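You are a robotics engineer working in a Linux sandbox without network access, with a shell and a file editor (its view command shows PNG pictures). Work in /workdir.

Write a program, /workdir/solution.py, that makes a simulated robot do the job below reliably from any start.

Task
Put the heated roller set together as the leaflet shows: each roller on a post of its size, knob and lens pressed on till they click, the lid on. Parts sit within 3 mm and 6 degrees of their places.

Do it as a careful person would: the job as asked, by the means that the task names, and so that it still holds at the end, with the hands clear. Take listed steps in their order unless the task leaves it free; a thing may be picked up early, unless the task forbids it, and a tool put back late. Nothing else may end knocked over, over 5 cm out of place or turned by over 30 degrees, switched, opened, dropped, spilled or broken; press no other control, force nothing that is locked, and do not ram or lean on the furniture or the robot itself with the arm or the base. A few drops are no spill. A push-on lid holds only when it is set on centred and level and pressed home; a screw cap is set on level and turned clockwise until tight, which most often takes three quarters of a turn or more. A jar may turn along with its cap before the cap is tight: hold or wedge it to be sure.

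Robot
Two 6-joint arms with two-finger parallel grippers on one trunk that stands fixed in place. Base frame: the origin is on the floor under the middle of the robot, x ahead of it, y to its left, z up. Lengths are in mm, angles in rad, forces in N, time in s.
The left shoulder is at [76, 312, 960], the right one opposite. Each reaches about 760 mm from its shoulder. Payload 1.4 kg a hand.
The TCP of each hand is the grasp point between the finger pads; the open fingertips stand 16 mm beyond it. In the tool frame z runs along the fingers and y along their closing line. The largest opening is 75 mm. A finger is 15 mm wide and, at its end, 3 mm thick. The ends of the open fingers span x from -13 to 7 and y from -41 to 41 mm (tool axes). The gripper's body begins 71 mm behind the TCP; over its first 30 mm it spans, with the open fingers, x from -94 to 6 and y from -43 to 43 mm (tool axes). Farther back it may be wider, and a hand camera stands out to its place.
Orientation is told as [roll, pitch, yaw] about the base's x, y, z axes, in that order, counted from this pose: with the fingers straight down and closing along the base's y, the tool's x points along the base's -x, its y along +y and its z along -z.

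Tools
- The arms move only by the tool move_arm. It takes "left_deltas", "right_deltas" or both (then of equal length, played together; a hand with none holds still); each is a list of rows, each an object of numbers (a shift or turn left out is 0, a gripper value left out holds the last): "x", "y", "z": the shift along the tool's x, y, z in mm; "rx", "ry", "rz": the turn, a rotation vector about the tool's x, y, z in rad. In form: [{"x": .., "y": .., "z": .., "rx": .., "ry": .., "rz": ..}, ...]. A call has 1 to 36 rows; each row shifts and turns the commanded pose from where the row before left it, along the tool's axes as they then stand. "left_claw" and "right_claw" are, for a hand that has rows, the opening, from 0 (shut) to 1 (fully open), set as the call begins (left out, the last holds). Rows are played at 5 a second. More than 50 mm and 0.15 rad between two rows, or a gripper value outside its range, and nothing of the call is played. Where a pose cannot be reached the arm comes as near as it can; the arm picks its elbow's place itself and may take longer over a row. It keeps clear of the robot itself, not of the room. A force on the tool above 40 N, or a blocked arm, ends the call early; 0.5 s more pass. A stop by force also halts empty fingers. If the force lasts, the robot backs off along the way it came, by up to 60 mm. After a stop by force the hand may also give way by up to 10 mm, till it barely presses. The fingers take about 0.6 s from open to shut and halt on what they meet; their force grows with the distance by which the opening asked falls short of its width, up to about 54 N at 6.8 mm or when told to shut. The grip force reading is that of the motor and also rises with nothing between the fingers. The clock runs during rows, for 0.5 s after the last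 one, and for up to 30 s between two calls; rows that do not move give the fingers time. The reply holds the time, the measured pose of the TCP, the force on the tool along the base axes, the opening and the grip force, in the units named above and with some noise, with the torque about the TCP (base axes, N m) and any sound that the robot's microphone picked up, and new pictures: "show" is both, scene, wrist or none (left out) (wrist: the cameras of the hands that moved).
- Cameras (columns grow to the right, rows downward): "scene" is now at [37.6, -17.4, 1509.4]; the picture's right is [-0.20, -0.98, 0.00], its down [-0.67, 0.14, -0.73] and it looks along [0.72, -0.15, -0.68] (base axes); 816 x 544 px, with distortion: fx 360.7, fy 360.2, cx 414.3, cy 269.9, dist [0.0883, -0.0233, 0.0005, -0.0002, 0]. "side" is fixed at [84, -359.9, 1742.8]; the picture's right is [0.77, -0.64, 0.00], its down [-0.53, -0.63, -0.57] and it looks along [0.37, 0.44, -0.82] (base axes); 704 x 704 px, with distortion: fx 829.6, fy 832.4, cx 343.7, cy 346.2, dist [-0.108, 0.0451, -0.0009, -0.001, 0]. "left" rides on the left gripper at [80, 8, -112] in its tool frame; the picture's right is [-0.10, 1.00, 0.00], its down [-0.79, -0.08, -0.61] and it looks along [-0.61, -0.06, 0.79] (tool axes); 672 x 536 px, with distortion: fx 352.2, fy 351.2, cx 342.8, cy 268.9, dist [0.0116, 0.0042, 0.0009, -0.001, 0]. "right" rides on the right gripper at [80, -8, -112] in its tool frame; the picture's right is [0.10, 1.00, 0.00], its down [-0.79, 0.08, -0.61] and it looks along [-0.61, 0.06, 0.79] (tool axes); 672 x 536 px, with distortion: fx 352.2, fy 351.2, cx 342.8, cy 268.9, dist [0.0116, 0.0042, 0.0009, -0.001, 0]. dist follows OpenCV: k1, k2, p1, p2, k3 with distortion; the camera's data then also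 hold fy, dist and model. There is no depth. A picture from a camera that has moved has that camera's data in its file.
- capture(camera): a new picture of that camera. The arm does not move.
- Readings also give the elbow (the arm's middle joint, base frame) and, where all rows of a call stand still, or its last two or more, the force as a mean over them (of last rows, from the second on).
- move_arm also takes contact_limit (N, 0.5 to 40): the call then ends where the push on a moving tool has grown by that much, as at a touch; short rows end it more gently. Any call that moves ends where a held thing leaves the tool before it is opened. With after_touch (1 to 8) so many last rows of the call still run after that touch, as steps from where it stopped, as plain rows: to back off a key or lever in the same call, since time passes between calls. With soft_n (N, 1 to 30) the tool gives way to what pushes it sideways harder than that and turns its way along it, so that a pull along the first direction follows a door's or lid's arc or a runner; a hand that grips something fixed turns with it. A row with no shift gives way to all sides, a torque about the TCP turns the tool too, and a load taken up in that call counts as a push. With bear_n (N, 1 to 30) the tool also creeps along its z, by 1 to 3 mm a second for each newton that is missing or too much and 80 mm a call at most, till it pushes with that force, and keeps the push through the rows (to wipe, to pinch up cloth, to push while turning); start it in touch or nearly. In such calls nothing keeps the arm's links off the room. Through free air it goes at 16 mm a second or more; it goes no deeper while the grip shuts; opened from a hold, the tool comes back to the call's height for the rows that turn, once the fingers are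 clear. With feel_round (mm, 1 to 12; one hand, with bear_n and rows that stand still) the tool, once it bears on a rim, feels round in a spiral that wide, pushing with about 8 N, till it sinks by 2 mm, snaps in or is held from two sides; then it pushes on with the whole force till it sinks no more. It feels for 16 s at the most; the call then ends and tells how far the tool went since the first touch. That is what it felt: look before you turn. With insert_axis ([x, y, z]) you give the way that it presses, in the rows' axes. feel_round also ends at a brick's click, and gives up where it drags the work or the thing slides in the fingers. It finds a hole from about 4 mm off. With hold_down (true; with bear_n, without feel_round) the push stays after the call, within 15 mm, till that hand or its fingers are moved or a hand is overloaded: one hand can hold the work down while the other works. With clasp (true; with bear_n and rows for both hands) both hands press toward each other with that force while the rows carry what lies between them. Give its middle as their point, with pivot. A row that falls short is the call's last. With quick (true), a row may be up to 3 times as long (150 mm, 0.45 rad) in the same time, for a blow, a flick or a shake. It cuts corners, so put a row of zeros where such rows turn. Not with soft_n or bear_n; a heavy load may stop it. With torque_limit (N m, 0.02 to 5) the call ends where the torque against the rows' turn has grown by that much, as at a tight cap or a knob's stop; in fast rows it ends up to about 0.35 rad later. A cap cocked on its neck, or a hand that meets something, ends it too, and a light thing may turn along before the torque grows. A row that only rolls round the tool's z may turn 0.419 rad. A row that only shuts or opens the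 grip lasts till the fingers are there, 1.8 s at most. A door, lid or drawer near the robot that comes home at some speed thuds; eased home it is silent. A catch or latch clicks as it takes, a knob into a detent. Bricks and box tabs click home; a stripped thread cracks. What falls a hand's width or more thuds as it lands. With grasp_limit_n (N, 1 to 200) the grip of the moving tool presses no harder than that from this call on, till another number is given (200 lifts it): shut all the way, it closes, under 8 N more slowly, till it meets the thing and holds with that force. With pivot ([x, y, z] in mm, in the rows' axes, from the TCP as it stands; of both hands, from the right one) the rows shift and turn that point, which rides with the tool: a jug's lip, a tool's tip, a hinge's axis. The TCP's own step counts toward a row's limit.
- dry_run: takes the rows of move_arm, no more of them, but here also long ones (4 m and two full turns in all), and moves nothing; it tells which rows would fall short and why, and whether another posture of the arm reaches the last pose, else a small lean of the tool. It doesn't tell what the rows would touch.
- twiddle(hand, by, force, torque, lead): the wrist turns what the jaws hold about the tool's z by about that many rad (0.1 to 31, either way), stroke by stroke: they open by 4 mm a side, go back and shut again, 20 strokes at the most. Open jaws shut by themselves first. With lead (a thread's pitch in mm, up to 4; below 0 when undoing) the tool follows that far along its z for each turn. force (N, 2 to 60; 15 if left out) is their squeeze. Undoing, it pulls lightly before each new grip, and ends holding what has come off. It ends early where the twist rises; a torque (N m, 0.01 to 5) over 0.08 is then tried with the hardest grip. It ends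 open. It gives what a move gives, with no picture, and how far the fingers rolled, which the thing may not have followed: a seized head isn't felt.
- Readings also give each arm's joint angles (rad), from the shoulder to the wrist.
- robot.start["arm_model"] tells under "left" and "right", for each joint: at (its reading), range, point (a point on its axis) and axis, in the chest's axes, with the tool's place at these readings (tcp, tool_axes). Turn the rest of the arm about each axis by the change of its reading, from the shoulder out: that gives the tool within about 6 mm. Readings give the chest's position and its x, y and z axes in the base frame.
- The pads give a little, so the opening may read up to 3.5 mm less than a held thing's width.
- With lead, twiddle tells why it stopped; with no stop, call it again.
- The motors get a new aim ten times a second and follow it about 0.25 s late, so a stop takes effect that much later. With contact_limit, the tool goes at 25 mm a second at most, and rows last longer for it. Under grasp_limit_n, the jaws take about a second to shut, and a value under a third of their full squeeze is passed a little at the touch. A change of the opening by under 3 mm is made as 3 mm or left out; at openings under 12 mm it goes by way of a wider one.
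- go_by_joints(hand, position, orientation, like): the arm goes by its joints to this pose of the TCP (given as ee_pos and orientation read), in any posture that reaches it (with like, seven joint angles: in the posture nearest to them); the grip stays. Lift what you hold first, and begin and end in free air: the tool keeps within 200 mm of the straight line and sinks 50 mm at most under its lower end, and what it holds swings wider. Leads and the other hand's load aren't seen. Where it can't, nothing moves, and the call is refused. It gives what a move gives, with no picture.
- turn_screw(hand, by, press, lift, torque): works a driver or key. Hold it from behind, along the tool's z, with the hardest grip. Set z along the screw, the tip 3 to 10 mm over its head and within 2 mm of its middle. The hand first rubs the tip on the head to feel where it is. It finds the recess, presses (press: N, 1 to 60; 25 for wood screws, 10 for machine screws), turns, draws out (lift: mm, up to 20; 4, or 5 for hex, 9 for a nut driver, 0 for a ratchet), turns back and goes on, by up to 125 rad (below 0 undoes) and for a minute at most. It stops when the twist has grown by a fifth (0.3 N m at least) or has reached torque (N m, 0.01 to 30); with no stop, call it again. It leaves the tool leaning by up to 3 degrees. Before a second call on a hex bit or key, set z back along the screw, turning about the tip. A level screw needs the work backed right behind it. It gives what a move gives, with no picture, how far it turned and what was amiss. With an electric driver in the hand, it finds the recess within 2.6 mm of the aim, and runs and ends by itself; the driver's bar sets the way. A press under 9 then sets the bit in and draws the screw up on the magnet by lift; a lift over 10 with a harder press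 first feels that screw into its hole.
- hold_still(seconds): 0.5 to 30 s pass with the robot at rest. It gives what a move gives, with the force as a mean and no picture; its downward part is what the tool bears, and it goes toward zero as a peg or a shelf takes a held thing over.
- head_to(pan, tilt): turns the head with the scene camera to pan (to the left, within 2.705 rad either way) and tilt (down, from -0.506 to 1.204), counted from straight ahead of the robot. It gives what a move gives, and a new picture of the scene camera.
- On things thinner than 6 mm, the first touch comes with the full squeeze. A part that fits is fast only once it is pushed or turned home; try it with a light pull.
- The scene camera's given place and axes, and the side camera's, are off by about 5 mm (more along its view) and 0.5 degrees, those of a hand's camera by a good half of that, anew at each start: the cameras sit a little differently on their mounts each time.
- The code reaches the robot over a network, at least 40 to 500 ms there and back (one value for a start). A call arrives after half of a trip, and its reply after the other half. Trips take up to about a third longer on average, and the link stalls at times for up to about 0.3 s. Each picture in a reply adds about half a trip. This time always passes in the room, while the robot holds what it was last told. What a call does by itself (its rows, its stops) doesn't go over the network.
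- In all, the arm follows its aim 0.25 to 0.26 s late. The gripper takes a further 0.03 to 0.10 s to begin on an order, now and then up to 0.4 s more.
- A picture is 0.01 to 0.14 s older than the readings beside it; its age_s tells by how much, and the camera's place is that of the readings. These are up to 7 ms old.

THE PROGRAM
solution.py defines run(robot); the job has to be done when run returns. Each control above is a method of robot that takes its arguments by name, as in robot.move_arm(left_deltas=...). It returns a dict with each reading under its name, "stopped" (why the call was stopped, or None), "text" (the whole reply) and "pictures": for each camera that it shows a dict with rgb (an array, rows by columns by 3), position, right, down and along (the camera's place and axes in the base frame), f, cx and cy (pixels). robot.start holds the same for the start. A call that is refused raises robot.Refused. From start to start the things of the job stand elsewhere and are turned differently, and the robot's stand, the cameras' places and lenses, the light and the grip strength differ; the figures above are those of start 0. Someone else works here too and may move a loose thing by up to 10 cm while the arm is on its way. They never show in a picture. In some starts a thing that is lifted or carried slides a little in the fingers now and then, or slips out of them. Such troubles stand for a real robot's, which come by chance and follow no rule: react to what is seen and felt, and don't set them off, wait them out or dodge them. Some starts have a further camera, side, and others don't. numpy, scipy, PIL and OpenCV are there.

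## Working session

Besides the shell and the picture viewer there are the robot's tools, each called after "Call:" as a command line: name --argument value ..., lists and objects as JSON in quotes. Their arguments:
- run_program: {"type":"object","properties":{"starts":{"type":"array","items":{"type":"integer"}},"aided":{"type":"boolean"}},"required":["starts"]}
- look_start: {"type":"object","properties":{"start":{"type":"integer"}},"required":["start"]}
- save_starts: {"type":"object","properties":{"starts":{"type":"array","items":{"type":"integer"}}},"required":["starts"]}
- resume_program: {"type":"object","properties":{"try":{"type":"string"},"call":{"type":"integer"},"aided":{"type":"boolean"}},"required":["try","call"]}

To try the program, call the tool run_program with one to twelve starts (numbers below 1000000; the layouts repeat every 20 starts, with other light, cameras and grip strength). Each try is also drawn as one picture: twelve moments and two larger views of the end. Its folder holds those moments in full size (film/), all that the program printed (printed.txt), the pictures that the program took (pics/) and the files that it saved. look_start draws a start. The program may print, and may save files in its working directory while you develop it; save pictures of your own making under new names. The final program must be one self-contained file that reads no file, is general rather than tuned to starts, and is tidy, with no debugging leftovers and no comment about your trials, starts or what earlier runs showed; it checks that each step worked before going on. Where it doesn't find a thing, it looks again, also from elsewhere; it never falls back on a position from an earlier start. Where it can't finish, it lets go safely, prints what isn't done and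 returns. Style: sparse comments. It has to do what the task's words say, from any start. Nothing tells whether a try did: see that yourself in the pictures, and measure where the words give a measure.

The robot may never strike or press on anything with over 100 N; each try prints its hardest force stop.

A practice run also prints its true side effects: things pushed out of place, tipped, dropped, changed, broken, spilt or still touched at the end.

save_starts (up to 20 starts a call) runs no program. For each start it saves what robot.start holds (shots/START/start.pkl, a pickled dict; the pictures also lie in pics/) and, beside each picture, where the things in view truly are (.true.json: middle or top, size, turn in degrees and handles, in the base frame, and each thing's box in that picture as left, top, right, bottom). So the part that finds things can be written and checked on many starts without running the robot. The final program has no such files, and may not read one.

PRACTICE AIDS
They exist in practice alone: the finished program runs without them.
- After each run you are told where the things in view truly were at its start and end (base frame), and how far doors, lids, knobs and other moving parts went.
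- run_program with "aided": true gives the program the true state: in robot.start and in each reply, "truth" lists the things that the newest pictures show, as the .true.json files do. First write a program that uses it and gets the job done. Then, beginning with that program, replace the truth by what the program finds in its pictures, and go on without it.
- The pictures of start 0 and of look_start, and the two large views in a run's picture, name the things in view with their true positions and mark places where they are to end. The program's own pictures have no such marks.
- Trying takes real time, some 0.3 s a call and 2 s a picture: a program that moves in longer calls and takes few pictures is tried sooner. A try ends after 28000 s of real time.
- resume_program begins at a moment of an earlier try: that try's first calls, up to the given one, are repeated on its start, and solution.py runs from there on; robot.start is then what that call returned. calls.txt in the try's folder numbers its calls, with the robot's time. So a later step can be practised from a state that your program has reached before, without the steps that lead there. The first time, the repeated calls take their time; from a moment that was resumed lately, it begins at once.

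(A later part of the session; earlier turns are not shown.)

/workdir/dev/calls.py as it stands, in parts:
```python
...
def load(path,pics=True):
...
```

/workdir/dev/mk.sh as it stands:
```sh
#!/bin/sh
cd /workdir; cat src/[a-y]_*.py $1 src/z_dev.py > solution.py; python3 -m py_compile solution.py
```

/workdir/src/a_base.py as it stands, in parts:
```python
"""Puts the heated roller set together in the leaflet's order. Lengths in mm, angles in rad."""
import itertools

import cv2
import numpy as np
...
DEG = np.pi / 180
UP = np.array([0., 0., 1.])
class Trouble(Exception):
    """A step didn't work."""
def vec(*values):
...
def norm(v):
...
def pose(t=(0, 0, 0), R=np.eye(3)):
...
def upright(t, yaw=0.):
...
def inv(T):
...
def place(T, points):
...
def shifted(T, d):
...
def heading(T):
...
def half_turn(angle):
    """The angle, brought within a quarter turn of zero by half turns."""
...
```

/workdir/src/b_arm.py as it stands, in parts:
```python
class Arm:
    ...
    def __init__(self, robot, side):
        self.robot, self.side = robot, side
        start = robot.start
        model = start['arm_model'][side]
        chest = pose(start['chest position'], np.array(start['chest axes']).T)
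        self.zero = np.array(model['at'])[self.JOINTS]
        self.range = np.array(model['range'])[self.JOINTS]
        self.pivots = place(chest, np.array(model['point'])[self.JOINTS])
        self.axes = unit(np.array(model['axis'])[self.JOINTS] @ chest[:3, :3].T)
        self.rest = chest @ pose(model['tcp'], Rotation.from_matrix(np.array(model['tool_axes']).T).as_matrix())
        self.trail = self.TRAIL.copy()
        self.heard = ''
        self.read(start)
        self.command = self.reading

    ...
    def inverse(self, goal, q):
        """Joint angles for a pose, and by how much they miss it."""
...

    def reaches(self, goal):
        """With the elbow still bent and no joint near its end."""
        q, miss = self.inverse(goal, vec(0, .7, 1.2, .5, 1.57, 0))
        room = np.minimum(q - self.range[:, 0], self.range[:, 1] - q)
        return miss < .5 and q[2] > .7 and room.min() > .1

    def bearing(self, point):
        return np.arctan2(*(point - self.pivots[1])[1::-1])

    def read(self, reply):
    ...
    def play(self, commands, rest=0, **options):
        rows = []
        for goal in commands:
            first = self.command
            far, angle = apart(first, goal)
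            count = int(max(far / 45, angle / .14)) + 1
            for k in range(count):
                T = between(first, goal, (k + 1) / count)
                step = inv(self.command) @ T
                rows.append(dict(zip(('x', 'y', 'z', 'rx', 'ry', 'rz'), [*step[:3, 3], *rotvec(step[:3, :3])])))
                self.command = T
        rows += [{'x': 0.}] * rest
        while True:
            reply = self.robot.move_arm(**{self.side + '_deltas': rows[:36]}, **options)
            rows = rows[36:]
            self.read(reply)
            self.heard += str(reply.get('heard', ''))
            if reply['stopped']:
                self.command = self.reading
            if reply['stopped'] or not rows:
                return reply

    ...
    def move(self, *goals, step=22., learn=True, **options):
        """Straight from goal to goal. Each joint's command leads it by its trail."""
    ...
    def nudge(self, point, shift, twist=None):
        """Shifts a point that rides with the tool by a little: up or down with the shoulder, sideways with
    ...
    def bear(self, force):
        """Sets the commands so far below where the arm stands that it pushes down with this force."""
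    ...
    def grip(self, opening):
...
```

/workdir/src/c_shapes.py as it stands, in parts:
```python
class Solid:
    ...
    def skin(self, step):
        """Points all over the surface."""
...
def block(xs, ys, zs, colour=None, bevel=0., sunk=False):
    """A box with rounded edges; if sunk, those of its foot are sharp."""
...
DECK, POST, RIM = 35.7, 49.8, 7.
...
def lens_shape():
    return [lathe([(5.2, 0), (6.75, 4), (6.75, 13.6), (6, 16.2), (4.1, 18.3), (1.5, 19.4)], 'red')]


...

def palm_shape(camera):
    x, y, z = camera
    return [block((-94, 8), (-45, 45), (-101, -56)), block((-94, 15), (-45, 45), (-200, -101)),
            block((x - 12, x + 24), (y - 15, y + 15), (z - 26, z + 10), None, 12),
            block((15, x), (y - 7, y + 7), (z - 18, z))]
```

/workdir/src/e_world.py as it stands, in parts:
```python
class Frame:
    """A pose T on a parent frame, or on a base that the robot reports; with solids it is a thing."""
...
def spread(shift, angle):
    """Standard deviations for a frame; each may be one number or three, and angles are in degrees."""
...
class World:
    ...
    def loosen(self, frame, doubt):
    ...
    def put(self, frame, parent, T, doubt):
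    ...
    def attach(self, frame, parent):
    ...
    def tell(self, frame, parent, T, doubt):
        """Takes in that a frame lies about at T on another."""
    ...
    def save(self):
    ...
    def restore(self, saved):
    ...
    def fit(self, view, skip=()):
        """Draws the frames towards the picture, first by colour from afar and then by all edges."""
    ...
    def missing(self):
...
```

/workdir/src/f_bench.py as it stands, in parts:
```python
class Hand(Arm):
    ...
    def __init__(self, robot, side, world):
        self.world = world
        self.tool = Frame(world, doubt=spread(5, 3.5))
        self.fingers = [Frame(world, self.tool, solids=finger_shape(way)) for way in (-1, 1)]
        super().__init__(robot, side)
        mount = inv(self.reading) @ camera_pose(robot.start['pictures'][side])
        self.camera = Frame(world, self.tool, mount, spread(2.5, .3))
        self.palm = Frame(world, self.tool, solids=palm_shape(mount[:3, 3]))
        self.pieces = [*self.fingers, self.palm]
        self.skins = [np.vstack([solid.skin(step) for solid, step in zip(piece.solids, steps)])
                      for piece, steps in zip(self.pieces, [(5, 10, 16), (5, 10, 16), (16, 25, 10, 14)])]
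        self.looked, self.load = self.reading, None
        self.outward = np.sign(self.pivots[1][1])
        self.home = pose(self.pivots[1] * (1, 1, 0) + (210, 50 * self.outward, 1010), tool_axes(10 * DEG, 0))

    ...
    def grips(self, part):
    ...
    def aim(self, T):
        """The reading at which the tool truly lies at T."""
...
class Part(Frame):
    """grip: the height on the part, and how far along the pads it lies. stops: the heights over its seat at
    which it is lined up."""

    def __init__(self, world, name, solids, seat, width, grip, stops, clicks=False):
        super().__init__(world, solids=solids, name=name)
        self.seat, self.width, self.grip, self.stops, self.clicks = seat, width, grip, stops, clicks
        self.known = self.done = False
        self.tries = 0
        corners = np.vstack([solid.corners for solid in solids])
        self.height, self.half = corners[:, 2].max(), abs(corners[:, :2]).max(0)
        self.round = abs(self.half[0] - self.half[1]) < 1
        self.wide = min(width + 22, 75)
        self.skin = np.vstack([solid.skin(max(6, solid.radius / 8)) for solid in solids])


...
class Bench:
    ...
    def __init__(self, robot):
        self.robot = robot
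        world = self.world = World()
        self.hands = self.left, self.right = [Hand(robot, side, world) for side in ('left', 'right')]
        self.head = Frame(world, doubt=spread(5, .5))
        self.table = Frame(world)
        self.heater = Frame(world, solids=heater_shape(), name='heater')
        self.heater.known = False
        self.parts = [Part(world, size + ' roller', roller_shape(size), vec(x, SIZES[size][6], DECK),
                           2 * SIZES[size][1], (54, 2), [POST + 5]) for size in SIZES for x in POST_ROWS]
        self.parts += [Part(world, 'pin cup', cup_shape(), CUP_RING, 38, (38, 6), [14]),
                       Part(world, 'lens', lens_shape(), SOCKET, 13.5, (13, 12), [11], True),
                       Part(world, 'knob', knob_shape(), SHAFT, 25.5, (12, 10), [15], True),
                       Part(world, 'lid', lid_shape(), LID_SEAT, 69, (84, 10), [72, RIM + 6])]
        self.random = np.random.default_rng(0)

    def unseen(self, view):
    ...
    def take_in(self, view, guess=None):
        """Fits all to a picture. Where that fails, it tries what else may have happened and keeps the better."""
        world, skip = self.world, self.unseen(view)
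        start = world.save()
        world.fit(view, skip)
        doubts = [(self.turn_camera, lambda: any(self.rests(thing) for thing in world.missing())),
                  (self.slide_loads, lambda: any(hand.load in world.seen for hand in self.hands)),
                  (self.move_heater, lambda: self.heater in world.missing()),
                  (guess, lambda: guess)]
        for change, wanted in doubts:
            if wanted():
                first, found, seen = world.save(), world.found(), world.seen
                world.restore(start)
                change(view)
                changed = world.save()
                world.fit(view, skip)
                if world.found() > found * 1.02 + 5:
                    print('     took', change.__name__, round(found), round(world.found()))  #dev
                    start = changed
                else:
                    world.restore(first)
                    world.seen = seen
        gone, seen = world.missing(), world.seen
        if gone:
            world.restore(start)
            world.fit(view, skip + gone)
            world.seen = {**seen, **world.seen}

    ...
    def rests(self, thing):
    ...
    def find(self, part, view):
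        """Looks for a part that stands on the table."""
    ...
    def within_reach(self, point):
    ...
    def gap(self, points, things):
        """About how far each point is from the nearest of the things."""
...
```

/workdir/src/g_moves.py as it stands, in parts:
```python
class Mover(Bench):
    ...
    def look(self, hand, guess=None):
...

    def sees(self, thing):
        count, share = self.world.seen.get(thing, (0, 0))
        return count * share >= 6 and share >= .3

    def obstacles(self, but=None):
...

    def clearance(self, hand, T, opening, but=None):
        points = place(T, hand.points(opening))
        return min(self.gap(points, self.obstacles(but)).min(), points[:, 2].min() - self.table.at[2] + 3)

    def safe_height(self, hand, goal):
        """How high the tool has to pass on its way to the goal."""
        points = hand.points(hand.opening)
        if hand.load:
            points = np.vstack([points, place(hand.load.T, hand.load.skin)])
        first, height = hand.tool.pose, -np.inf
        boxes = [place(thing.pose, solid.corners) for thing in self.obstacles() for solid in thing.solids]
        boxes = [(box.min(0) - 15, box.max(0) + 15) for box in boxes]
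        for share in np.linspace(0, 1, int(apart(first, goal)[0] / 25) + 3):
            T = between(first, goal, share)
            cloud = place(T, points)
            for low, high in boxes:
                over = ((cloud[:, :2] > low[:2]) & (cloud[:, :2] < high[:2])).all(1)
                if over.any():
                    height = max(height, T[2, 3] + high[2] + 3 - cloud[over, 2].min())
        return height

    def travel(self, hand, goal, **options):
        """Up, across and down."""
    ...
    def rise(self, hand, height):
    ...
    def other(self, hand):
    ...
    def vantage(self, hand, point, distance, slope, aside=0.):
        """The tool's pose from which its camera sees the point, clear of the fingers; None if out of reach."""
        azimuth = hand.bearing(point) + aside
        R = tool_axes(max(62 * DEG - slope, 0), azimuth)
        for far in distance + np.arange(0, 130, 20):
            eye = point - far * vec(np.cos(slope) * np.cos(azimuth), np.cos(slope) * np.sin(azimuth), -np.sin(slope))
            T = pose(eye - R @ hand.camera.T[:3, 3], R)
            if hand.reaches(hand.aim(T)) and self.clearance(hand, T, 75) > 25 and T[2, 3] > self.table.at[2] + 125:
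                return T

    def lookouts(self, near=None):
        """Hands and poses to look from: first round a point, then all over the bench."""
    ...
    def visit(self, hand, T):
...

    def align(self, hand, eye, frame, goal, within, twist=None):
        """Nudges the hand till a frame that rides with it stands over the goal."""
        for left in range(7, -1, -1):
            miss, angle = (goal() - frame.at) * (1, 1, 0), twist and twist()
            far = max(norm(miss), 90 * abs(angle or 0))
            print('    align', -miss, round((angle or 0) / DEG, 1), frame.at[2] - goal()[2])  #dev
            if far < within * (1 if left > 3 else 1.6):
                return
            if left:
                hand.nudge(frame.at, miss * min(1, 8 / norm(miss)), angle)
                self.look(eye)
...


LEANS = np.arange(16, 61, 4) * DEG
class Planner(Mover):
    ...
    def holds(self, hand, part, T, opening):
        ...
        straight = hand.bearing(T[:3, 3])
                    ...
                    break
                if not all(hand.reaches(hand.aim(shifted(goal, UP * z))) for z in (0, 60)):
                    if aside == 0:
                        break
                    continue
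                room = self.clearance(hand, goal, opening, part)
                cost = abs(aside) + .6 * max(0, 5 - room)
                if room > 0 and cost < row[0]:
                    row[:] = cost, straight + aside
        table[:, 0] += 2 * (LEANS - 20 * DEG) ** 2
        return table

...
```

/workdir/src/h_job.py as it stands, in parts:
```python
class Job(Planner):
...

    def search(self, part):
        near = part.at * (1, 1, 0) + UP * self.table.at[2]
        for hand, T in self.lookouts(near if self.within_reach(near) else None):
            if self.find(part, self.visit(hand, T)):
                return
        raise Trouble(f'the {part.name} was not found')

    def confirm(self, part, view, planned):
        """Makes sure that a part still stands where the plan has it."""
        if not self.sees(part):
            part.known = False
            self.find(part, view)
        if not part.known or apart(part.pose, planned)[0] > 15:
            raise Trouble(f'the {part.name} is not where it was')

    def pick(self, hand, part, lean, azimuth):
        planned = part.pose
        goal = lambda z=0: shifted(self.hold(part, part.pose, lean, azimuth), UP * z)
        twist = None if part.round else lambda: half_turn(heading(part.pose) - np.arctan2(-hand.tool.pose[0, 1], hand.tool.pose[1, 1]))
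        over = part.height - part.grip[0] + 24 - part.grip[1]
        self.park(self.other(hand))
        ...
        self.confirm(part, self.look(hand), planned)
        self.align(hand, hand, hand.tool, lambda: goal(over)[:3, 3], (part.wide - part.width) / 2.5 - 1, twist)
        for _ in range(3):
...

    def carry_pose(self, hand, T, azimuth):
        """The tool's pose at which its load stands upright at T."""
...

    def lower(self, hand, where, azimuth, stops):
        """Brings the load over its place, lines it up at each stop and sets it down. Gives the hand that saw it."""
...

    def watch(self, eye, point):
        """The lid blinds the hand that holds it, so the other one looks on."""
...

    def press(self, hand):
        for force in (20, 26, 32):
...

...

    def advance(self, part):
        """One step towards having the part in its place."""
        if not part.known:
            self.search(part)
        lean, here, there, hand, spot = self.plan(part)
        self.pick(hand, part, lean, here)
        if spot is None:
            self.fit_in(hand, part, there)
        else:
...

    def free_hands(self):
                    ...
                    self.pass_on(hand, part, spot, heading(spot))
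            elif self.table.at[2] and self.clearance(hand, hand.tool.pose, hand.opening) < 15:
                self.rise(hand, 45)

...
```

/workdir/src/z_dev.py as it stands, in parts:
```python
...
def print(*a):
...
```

View /workdir/v/a.jpg

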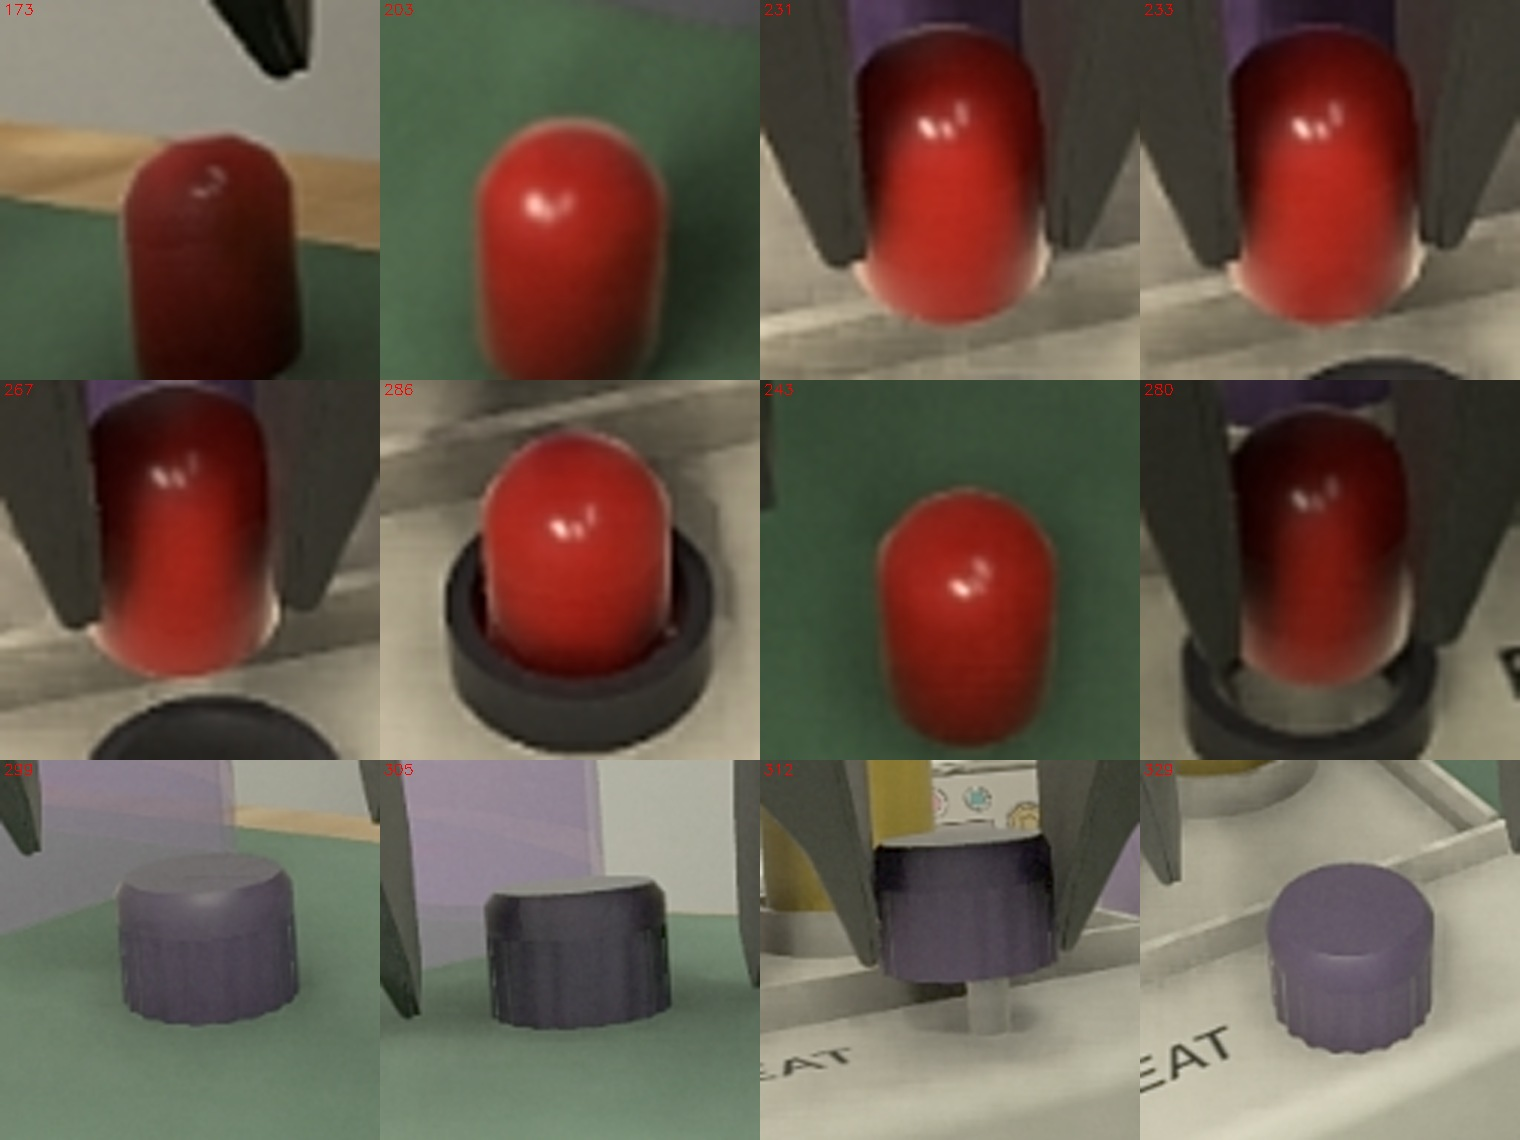

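```bash
cd /workdir; sed -n '/plan large roller left 0.2/,/opening/p' runs/011_start0/log.txt | head -12 | cut -c1-200; echo; awk '/plan medium roller left 0.3/{p=1} /plan small/{p=0} p' runs/011_start0/log.txt | cut -c1-220; echo;  awk '/plan pin cup/{p=1} /plan lens/{p=0} p' runs/011_start0/log.txt | grep look | head -14| cut -c1-220
```

```text
plan large roller left 0.2 [ 32.  -15.8  -8. ] False
    look #30 l [-3.3  5.9 -4.2] [-0.2 -1.3  0.2] hea:102/1.0 lar:1/0.0 lar:113/0.0 med:74/0.9 med:87/1.0 sma:49/0.9 len:2/1.0 kno:7/0.6 lid:49/1.0
Trying again: the large roller is not where it was.
plan large roller left 0.2 [32.  -8.2 -8.1] False
    look #32 l [-2.   2.4 -4.5] [ 0.2 -1.2  0.4] hea:101/0.9 lar:110/1.0 med:41/1.0 med:77/1.0 lid:12/0.9
    look #34 l [-2.7  2.5 -5. ] [ 0.1 -1.3  0.2] hea:30/0.8 lar:118/1.0 med:33/1.0 med:80/1.0 lid:5/1.0
    align [ 0.1 -0.7  0. ] 0.0 0.6565808937043585
    look #36 l [-2.9  2.4 -5.2] [ 0.1 -1.3  0.3] lar:85/1.0 med:17/1.0 med:47/1.0
    grasp miss [ 0.2 -0.3  0.9]
    opening 35.7

plan medium roller left 0.3 [ 32.  -23.7  -3.1] False
    look #76 l [-4.6  7.  -2.8] [-0.2 -1.2  0.3] hea:88/0.9 lar:6/1.0 lar:40/0.9 med:3/1.0 med:100/0.9 sma:62/0.9 sma:26/1.0 pin:19/0.8 len:2/1.0 lid:52/1.0
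    look #78 l [-4.8  4.3 -3.1] [-0.1 -1.2  0.6] hea:63/1.0 lar:26/1.0 med:111/1.0 sma:39/0.8 sma:18/1.0 pin:12/0.8 lid:10/1.0
    align [-0.1 -4.9  0. ] 0.0 0.9114247296423628
    look #80 l [-4.8  3.9 -3.5] [-0.  -1.2  0.7] hea:10/1.0 med:72/1.0 sma:17/1.0 sma:6/1.0
    grasp miss [-0.9 -0.2 -0. ]
    opening 28.9
    look #83 l [-3.9  4.1 -2.3] [ 0.1 -1.   0.6] hea:41/1.0 lar:21/1.0 med:65/0.9 sma:34/0.8 sma:16/1.0 pin:7/0.7 lid:2/1.0 | err [-0.6  0.3 -0.7] tilt 0/0.6
    look #85 l [-3.4  5.  -3.1] [ 0.1 -1.   0.3] hea:64/0.9 lar:56/0.7 lar:88/0.9 med:12/1.0 med:65/0.8 lid:63/0.9 | err [-0.7 -0.2 -0.9] tilt 1/0.4
    look #87 l [-3.9  8.3 -2.2] [-0.  -1.   0.1] hea:80/0.9 lar:52/0.6 lar:111/1.0 med:65/0.8 lid:59/1.0 | err [-0.7 -0.1 -0.4] tilt 1/0.3
    align [-1.   2.9 -0. ] 0.0 -3.2835832592880934
    look #89 l [-4.4  9.1 -2.7] [-0.2 -1.   0. ] hea:80/0.9 lar:47/0.6 lar:111/1.0 med:65/0.8 lid:61/1.0 | err [-0.8  0.4 -1. ] tilt 1/0.6
    align [-1.1  1.1 -0. ] 0.0 -5.869885376177763
    look #91 l [-4.4  9.1 -2.8] [-0.1 -1.   0.1] hea:79/0.9 lar:46/0.5 lar:111/0.9 med:5/0.2 med:65/0.8 lid:60/1.0 | err [-1.   0.1 -0.4] tilt 1/0.6
    align [-1.2  0.8 -0. ] 0.0 -6.308452278641994
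    look #93 l [-4.3  8.8 -2.7] [-0.1 -0.9  0.1] hea:74/0.9 lar:47/0.5 lar:112/0.9 med:22/1.0 med:65/0.6 lid:63/0.9 | err [-0.1  0.4 -0.5] tilt 1/1.0
    align [-0.1 -1.2 -0. ] 0.0 -6.375003249557153
    look #95 l [-4.3  8.1 -2.7] [ 0.1 -0.9  0.1] hea:72/0.9 lar:49/0.5 lar:111/1.0 med:21/1.0 med:65/0.7 lid:61/1.0 | err [-0.2  0.2 -0.8] tilt 1/1.1
    align [ 2.1 -1.3 -0. ] 0.0 -6.720414553014848
    look #97 l [-4.2  7.9 -2.6] [ 0.  -0.9  0. ] hea:86/0.9 lar:37/0.4 lar:111/1.0 med:15/0.8 med:65/0.8 lid:39/1.0 | err [-0.4 -0.  -0.6] tilt 2/0.7
    align [-2.6  0.6 -0. ] 0.0 -8.491910295177718
     took slide_loads 310 325
    look #99 l [-4.2  8.4 -2.5] [ 0.1 -0.9  0.1] hea:80/0.9 lar:44/0.5 lar:114/0.9 med:70/1.0 lid:48/1.0 | err [-2.7  0.9 -0.2] tilt 1/3.8
    align [-0.8  1.  -0. ] 0.0 -6.987856092022639
    look #103 l [-4.6  8.6 -2.8] [ 0.1 -1.   0. ] hea:100/0.9 lar:15/0.0 lar:108/0.8 med:70/0.8 lid:29/1.0 | err [-2.6  1.4  0.8] tilt 4/0.9
    down [-1.2  0.  18.7] [-0.7  0.6] [-3.6  1.   2.3]
     took dropped_home 340 399
    look #107 l [-4.6  7.7 -2.4] [ 0.1 -0.9  0. ] hea:40/0.9 lar:62/0.7 lar:106/0.9 med:50/0.9 med:96/1.0 lid:61/1.0
    seated? [-0.1 -0.2  0.4] [0.1 0.1] -0.3 (np.int64(96), np.float64(0.9583333333333334))

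    look #169 l [-2.  13.7  2.1] [-0.4 -1.4  1.4] pin:80/0.9 len:31/0.9 kno:27/0.9 lid:79/0.8
    look #171 l [-3.5 15.2  1.7] [-0.3 -1.1  1.6] pin:99/0.9 len:31/0.9 kno:61/0.8 lid:51/1.0
    look #173 l [-4.  15.4  1.4] [-0.2 -0.9  1.7] pin:72/0.8 len:32/0.8 kno:66/0.5 lid:28/1.0
    look #175 l [-3.7 15.4  1.5] [-0.1 -0.8  1.7] pin:62/0.9 len:29/0.9 kno:65/0.4 lid:26/0.9
    look #178 l [-2.1 14.9  3. ] [ 0.  -0.7  1.7] pin:63/1.0 len:32/1.0 kno:62/0.6 lid:34/1.0 | err [-0.1 -0.4  0.3] tilt 1/1.3
    look #180 l [-2.7  8.8 -6.6] [-0.6 -1.2  1.1] hea:23/0.7 med:21/0.8 med:123/0.8 sma:3/0.3 sma:111/0.9 pin:25/1.0 len:13/0.9 kno:27/0.9 lid:73/1.0 | err [-0.4  0.3 -0.3] tilt 1/0.4
    look #182 l [-1.  11.2 -7. ] [-0.8 -1.1  1. ] hea:25/0.6 med:84/0.6 sma:110/1.0 pin:2/0.0 len:14/0.9 kno:27/0.9 lid:50/1.0 | err [-0.8  0.5  0.3] tilt 1/0.4
    look #184 l [-1.4 11.3 -7. ] [-0.7 -1.2  1. ] hea:25/0.6 med:83/0.6 sma:112/1.0 len:12/1.0 kno:27/0.9 lid:53/1.0 | err [-0.8  0.2 -0.2] tilt 1/0.4
    look #188 l [-2.2 10.9 -7.3] [-0.7 -1.2  1.1] hea:27/0.4 med:8/0.9 med:91/0.7 sma:83/1.0 len:13/1.0 kno:28/1.0 lid:44/1.0 | err [-0.9  0.3  0.5] tilt 1/0.7
    look #192 l [-0.3  9.5 -5.4] [-0.6 -1.1  1.1] hea:8/0.6 med:34/0.9 med:111/0.9 sma:39/0.7 sma:119/1.0 pin:3/0.0 len:15/0.9 kno:27/0.9 lid:108/1.0
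    look #194 l [-3.5 11.7 -4.4] [-0.3 -1.2  0.8] med:59/0.9 med:15/1.0 sma:67/1.0 sma:55/0.9 pin:39/0.8 lid:212/1.0
    look #196 l [-2.  11.9 -3.4] [-0.3 -1.1  0.8] med:31/1.0 med:82/1.0 sma:44/0.9 sma:118/0.8 pin:31/0.7 lid:88/0.9
    look #198 l [-3.8 12.4 -4.8] [-0.5 -1.1  0.7] hea:20/0.6 med:48/0.9 sma:30/0.9 sma:106/0.8 pin:15/0.9 lid:54/0.9
    look #200 l [-3.7 12.5 -5. ] [-0.6 -1.1  0.8] hea:31/0.7 med:48/1.0 sma:26/1.0 sma:98/0.8 pin:12/0.9 lid:56/0.9
```

```bash
cd /workdir; python3 - <<'E'
def sub(f,a,b,cnt=1):
    s=open(f).read();assert s.count(a)>=1,(f,a);open(f,'w').write(s.replace(a,b,cnt))
def cut(f,a,b,new):
    s=open(f).read();i=s.index(a);j=s.index(b,i);open(f,'w').write(s[:i]+new+s[j:])
f='src/c_shapes.py'
sub(f,"[(5.2, 0), (6.75, 4), (6.75, 13.6),","[(6.8, 0), (6.8, 13.4),")
cut(f,"def palm_shape(","\n\n\nHUES" if "HUES" in open(f).read() else "block((15, x), (y - 7, y + 7), (z - 18, z))]",'''def palm_shape():
    return [block((-94, 8), (-45, 45), (-101, -56)), block((-94, 15), (-45, 45), (-200, -101))]


def camera_shape(x, y, z):
    return [block((x - 12, x + 24), (y - 15, y + 15), (z - 26, z + 10), None, 12),
            ''')
f='src/f_bench.py'
cut(f,"        self.palm = Frame(","        self.looked,",'''        self.pieces = [*self.fingers, Frame(world, self.tool, solids=palm_shape())]
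        shapes = [piece.solids for piece in self.pieces]
        self.skins = [np.vstack([solid.skin(step) for solid, step in zip(solids, steps)]) for solids, steps in zip(
            [*shapes[:2], shapes[2] + camera_shape(*mount[:3, 3])], [(5, 10, 16), (5, 10, 16), (16, 25, 10, 14)])]
''')
cut(f,"        doubts = [(self.turn_camera","        gone, seen =",'''        share = lambda thing: world.seen.get(thing, (0, 1))[1]
        doubts = [(self.turn_camera, lambda: any(self.rests(thing) for thing in world.missing())),
                  (self.move_heater, lambda: any(self.heater in (thing, thing.parent) for thing in world.missing())),
                  (self.slide_loads, lambda: min(share(hand.load) for hand in self.hands) < .65),
                  (guess, lambda: guess)]
        for change, wanted in doubts:
            if wanted():
                first, found, seen = world.save(), world.found(), world.seen
                world.restore(start)
                change(view)
                changed = world.save()
                world.fit(view, skip)
                if world.found() > found * 1.03 + 7:
                    print('     took', change.__name__, round(found), round(world.found()))  #dev
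                    start = changed
                else:
                    world.restore(first)
                    world.seen = seen
''')
sub(f,"""    which it is lined up.\"\"\"

    def __init__(self, world, name, solids, seat, width, grip, stops, clicks=False):
        super().__init__(world, solids=solids, name=name)
        self.seat, self.width, self.grip, self.stops, self.clicks = seat, width, grip, stops, clicks
        self.known = self.done = False
""","""    which it is lined up, to within play; the last lies 5 mm over the edge that it has to pass.\"\"\"

    def __init__(self, world, name, solids, seat, width, grip, stops, play, clicks=False):
        super().__init__(world, solids=solids, name=name)
        self.seat, self.width, self.grip, self.stops, self.play = seat, width, grip, stops, play
        self.known = self.done = False
        self.fast = not clicks
""")
sub(f,"(54, 2), [POST + 5])","(54, 2), [POST + 5], 2)")
sub(f,"(38, 6), [14])","(38, 6), [14], 1.4)")
sub(f,"[11], True)","[11], .9, True)")
sub(f,"[15], True)","[15], 1, True)")
sub(f,"[72, RIM + 6])","[72, RIM + 5], 1.3)")

f='src/g_moves.py'
cut(f,"    def clearance(","    def safe_height(",'''    def gaps(self, hand, T, opening, but=None):
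        """The room between the hand at T and the table, and each thing on it."""
        points = place(T, hand.points(opening))
        return vec(points[:, 2].min() - self.table.at[2] + 3, *[self.gap(points, [thing]).min() for thing in self.obstacles(but)])

''')
sub(f,"self.clearance(hand, T, 75) > 25","self.gaps(hand, T, 75).min() > 25")
sub(f,"""                room = self.clearance(hand, goal, opening, part)
                cost = abs(aside) + .6 * max(0, 5 - room)
                if room > 0 and cost < row[0]:""","""                gaps = self.gaps(hand, goal, opening, part)
                cost = abs(aside) + .04 * (np.maximum(8 - gaps, 0) ** 2).sum()
                if gaps.min() > 0 and cost < row[0]:""")
cut(f,"    def align(","LEANS =",'''    def close_in(self, hand, frame, goal, within, twist=None):
        """Brings a frame that rides with the hand to its goal, going by the readings."""
        for _ in range(5):
            miss, angle = goal() - frame.at, twist and twist()
            miss[2] *= abs(miss[2]) > 1.5 * within + .5
            if max(norm(miss), 90 * abs(angle or 0)) < within:
                break
            hand.nudge(frame.at, miss * min(1, 8 / (norm(miss) + 1e-9)), angle)

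    def align(self, hand, eye, frame, goal, within, twist=None):
        """Looks and corrects till a frame that rides with the hand stands over its goal."""
        for left in range(5, -1, -1):
            miss = goal() - frame.at
            print('    align', -miss, twist and round(twist() / DEG, 1))  #dev
            if max(norm(miss[:2]), 90 * abs(twist()) if twist else 0) < within * (1 if left > 2 else 1.7):
                return
            if left:
                self.close_in(hand, frame, goal, within * .8, twist)
                self.look(eye)
        raise Trouble(f'the {hand.side} hand could not be lined up')


''')
f='src/b_arm.py'
sub(f,"        self.heard = ''\n","        self.snapped = False\n")
sub(f,"            self.heard += str(reply.get('heard', ''))\n","""            for sound in re.findall('snap|click|pop', str(reply.get('heard'))):
                self.snapped = sound != 'pop'
""")
sub('src/a_base.py',"import itertools\n","import itertools\nimport re\n")
f='src/h_job.py'
cut(f,"    def search(","    def confirm(",'''    def search(self, part):
        """Looks for a part from one place after another, in its seat and on the table."""
        near = part.at * (1, 1, 0) + UP * self.table.at[2]
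        for hand, T in self.lookouts(near + UP * 30 if self.within_reach(near) else None):
            view = self.visit(hand, T)
            if self.find_seated(part, view) or self.find(part, view):
                return
        raise Trouble(f'the {part.name} was not found')

    def find_seated(self, part, view):
        saved = self.world.save()
        self.world.put(part, self.heater, pose(part.seat), spread(1, 1.5))
        self.world.fit(view, self.unseen(view))
        if self.sees(part, .6):
            part.done = part.fast and self.seated(part)
            return True
        self.world.restore(saved)
        return False

''')
sub('src/g_moves.py',"""    def sees(self, thing):
        count, share = self.world.seen.get(thing, (0, 0))
        return count * share >= 6 and share >= .3""","""    def sees(self, thing, least=.35):
        count, share = self.world.seen.get(thing, (0, 0))
        return count * share >= 8 and share >= least""")
cut(f,"        self.align(hand, hand, hand.tool","    def carry_pose(",'''        self.align(hand, hand, hand.tool, lambda: goal(over)[:3, 3], min((part.wide - part.width) / 2.5 + .1, 6), twist)
        hand.move(hand.aim(goal()), step=8)
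        self.close_in(hand, hand.tool, lambda: goal()[:3, 3], min(.8 + part.height / 40, 2), twist)
        print('    grasp miss', hand.tool.at - goal()[:3, 3])  #dev
        hand.grip(0)
        print('    opening', hand.opening)  #dev
        if not hand.grips(part):
            hand.grip(part.wide)
            raise Trouble(f'the {part.name} is not in the grip')
        self.world.loosen(part, spread((1.2, 1.2, .3), 1))
        self.look(hand)
        self.world.attach(part, hand.tool)
        self.world.loosen(part, spread(.3, .5))
        hand.load = part

''')
cut(f,"    def lower(","    def watch(",'''    def touch_down(self, hand, T, azimuth):
        """Gives how far over T the load has come to rest."""
        hand.move(hand.aim(self.carry_pose(hand, shifted(T, -4 * UP), azimuth)), step=6, learn=False)
        hand.bear(5)
        print('    down', hand.load.at - T[:3, 3], hand.load.pose[:2, 2] * 57, hand.force)  #dev
        return hand.load.at[2] - T[2, 3]

    def insert(self, hand, eye, azimuth):
        """Lines the load up at each stop and lowers it into its seat; anew if it comes to rest on an edge."""
        part, stops = hand.load, hand.load.stops
        twist = None if part.round else lambda: half_turn(heading(self.heater.pose) - heading(part.pose))
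        for ahead in (0, 1.5, -1.5, 0, 3, -3):
            ahead *= part.round * vec(np.cos(azimuth), np.sin(azimuth), 0)
            at = lambda z: shifted(self.heater.pose @ pose(part.seat), ahead + UP * z)
            for z in stops:
                hand.move(hand.aim(self.carry_pose(hand, at(z), azimuth)), step=8)
                self.close_in(hand, part, lambda: at(z)[:3, 3], 2.5, twist)
                self.look(eye)
                self.align(hand, eye, part, lambda: at(z)[:3, 3], part.play, twist)
                hand.nudge(part.at, at(z - 8)[:3, 3] - part.at, twist and twist())
            stops = stops[-1:]
            if self.touch_down(hand, at(0), azimuth) < stops[0] - 6.5:
                if part.round:
                    return
                self.look(eye)
                if self.seated(part, 1.7):
                    return
            hand.bear(0)
        raise Trouble(f'the {part.name} does not go in')

''')
cut(f,"    def press(","    def advance(",'''    def open_up(self, hand, part):
        """Takes the push off, and opens the fingers as far as there is room."""
        hand.bear(0)
        hand.load = None
        openings = np.linspace(part.wide, min(part.width + 7, 75), 4)
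        hand.grip(next((o for o in openings if self.gaps(hand, hand.tool.pose, o, part).min() > 2), openings[-1]))

    def press(self, hand, part):
        """A part that the fingers hold askew clicks only once they let go of it."""
        for force in (22, 28, 34):
            if not hand.snapped:
                hand.grip(0)
                hand.bear(force)
                print('    press', force, hand.force, hand.snapped)  #dev
                self.open_up(hand, part)
        part.fast = hand.snapped

    def seated(self, part, within=2.4):
        """The seats of the round parts leave them no room to lie aside, so only the lid has to be centred."""
        T = inv(self.heater.pose) @ part.pose
        off = T[:3, 3] - part.seat
        print('    seated?', off, T[:2, 2] * 57, round(half_turn(heading(T)) / DEG, 1), self.world.seen.get(part))  #dev
        centred = norm(off[:2]) < 4 if part.round else norm(off[:2]) < within and abs(half_turn(heading(T))) < 3 * DEG
        return centred and abs(off[2]) < 2.7 and T[2, 2] > np.cos(5 * DEG)

    def pass_on(self, hand, part, spot, azimuth):
        """Puts the load down on the table."""
        world = self.world
        on_table = lambda: upright((*spot[:2, 3], self.table.at[2]), heading(spot))
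        self.travel(hand, self.carry_pose(hand, shifted(on_table(), UP * 18), azimuth))
        self.look(hand)
        self.touch_down(hand, on_table(), azimuth)
        self.open_up(hand, part)
        world.attach(part, self.table)
        world.loosen(part, spread(1, 3))
        world.tell(part, self.table, upright(part.T[:3, 3] * (1, 1, 0), heading(part.T)), spread((99, 99, .3), (.1, .1, 99)))
        self.rise(hand, 40)
        self.look(hand)

    def fit_in(self, hand, part, azimuth):
        world, eye = self.world, hand
        seat = self.heater.pose @ pose(part.seat)
        self.travel(hand, self.carry_pose(hand, shifted(seat, UP * (part.stops[0] + 16)), azimuth))
        if not part.round:
            eye = self.other(hand)
            self.watch(eye, seat[:3, 3])
        self.look(eye)
        hand.snapped = False
        self.insert(hand, eye, azimuth)
        if not part.fast:
            self.press(hand, part)
        if hand.load:
            self.open_up(hand, part)
        world.attach(part, self.heater)
        world.loosen(part, spread(1.5, 2))
        world.loosen(self.heater, spread((.7, .7, 0), UP * .3))
        self.rise(hand, 40)

        def dropped_home(view):
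            world.put(part, self.heater, pose(part.seat), spread(1, 1.5))

        self.look(eye, dropped_home)
        part.done = self.sees(part, .6) and part.fast and self.seated(part)
        part.known = part.done or self.sees(part, .6) and not part.fast

''')
sub(f,"""            self.search(part)
        lean,""","""            self.search(part)
            if part.done:
                return
        lean,""")
sub(f,"self.clearance(hand, hand.tool.pose, hand.opening) < 15","self.gaps(hand, hand.tool.pose, hand.opening).min() < 15")
E
tail -22 src/c_shapes.py; dev/mk.sh; python3 dev/p1.py | grep plan
```

```text
def lid_shape():
    return [block((-56.6, 56.6), (-99.7, 99.7), (0, 71.8), 'tint', 3.5, True),
            block((-7.9, 7.9), (-34.6, 34.6), (71.8, 89.5), 'dark', 2.5)]


def finger_shape(side):
    """In tool axes, from the inner face."""
    cuts = [[(x, side * y, z) for x in (7, far) for y in (0, thick)]
            for z, far, thick in ((16, -4, 2.8), (-15.5, -32, 8.2), (-53, -62, 24.5))]
    return [Solid(cuts[0] + cuts[1], 'dark'), Solid(cuts[1] + cuts[2]), block((-70, 8), (0, side * 32), (-80, -53))]


def palm_shape():
    return [block((-94, 8), (-45, 45), (-101, -56)), block((-94, 15), (-45, 45), (-200, -101))]


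def camera_shape(x, y, z):
    return [block((x - 12, x + 24), (y - 15, y + 15), (z - 26, z + 10), None, 12),
            block((15, x), (y - 7, y + 7), (z - 18, z))]


plan large roller left 0.7 [44.  -7.3 -7.8] False
plan large roller left 0.2 [ 32.  -16.3  -8.7] False
plan medium roller left 0.9 [ 44.  -24.3  -2.4] False
plan medium roller left 0.5 [ 32.  -31.   -3.7] False
plan small roller left 1.2 [ 48.  -39.9  -6.3] False
plan small roller left 0.7 [ 36.  -44.2   2. ] False
plan pin cup left 1.5 [ 48. -50. -51.] False
plan lens right 4.4 [20.  12.8 36.4] (array([509.3,   7.9, 748. ]), -11)
plan lens left 1.9 [ 16.  -35.1  -8.8] False
plan knob right 2.0 [44.  19.7 39.6] False
plan lid right 5.7 [ 44.    0.  -18.2] (array([539.3, -82.1, 748. ]), -18)
plan lid left 1.3 [ 44.  -18.2  -0. ] False
```

```bash
cd /workdir; cat > dev/ed.py <<'E'
def sub(f,a,b,cnt=1):
    f='/workdir/src/'+f;s=open(f).read();assert s.count(a)>=1,(f,a);open(f,'w').write(s.replace(a,b,cnt))
def cut(f,a,b,new):
    f='/workdir/src/'+f;s=open(f).read();i=s.index(a);j=s.index(b,i) if b else len(s);open(f,'w').write(s[:i]+new+s[j:])
E
python3 - <<'E'
import sys;sys.path.insert(0,'dev')
from ed import *
cut('b_arm.py',"    def reaches(","    def bearing(",'''    def bend(self, goal):
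        """How far the elbow is bent at a pose; zero if that is out of reach or a joint is near its end."""
        q, miss = self.inverse(goal, vec(0, .7, 1.2, .5, 1.57, 0))
        room = np.minimum(q - self.range[:, 0], self.range[:, 1] - q)
        return q[2] * (miss < .5 and q[2] > .6 and room.min() > .1)

''')
f='g_moves.py'
sub(f,"hand.reaches(hand.aim(T)) and","hand.bend(hand.aim(T)) and")
sub(f,"""                if not all(hand.reaches(hand.aim(shifted(goal, UP * z))) for z in (0, 60)):
""","""                bend = min(hand.bend(hand.aim(shifted(goal, UP * z))) for z in (0, 50))
                if not bend:
""")
sub(f,"cost = abs(aside) + .04 *","cost = abs(aside) + 3 * max(.95 - bend, 0) + .04 *")
sub(f,"2 * (LEANS - 20 * DEG) ** 2","2 * (LEANS - 24 * DEG) ** 2")
f='f_bench.py'
sub(f,"""        self.known = self.done = False
        self.fast = not clicks
""","""        self.clicks = clicks
        self.known = self.done = False
""")
f='h_job.py'
sub(f,"part.done = part.fast and self.seated(part)\n            return","part.done = not part.clicks and self.seated(part)\n            return")
sub(f,"        part.fast = hand.snapped\n","")
sub(f,"        if not part.fast:\n","        if part.clicks:\n")
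cut(f,"        part.done = self.sees(part, .6) and part.fast","\n    def advance(","""        part.done = hand.snapped if part.clicks else self.sees(part, .6) and self.seated(part)
        part.known = part.done or self.sees(part, .6)
""")
E
dev/mk.sh; python3 dev/p1.py | grep plan
```

```text
plan large roller left 0.7 [44.  -7.3 -7.8] False
plan large roller left 0.1 [ 32.  -16.3  -8.7] False
plan medium roller left 1.0 [ 48.  -24.3  -2.4] False
plan medium roller left 0.5 [ 36.  -31.   -3.7] False
plan small roller left 1.2 [ 52.  -39.9  -6.3] False
plan small roller left 0.6 [ 36.  -44.2  -8. ] False
plan pin cup left 1.5 [ 52. -50. -51.] False
plan lens right 4.4 [24.  12.8 36.4] (array([509.3,   7.9, 748. ]), -11)
plan lens left 1.9 [ 20.  -35.1  -8.8] False
plan knob right 2.0 [48.  19.7 39.6] False
plan lid right 5.4 [ 48.    0.  -18.2] (array([539.3, -82.1, 748. ]), -18)
plan lid left 1.1 [ 44.  -18.2  -0. ] False
```

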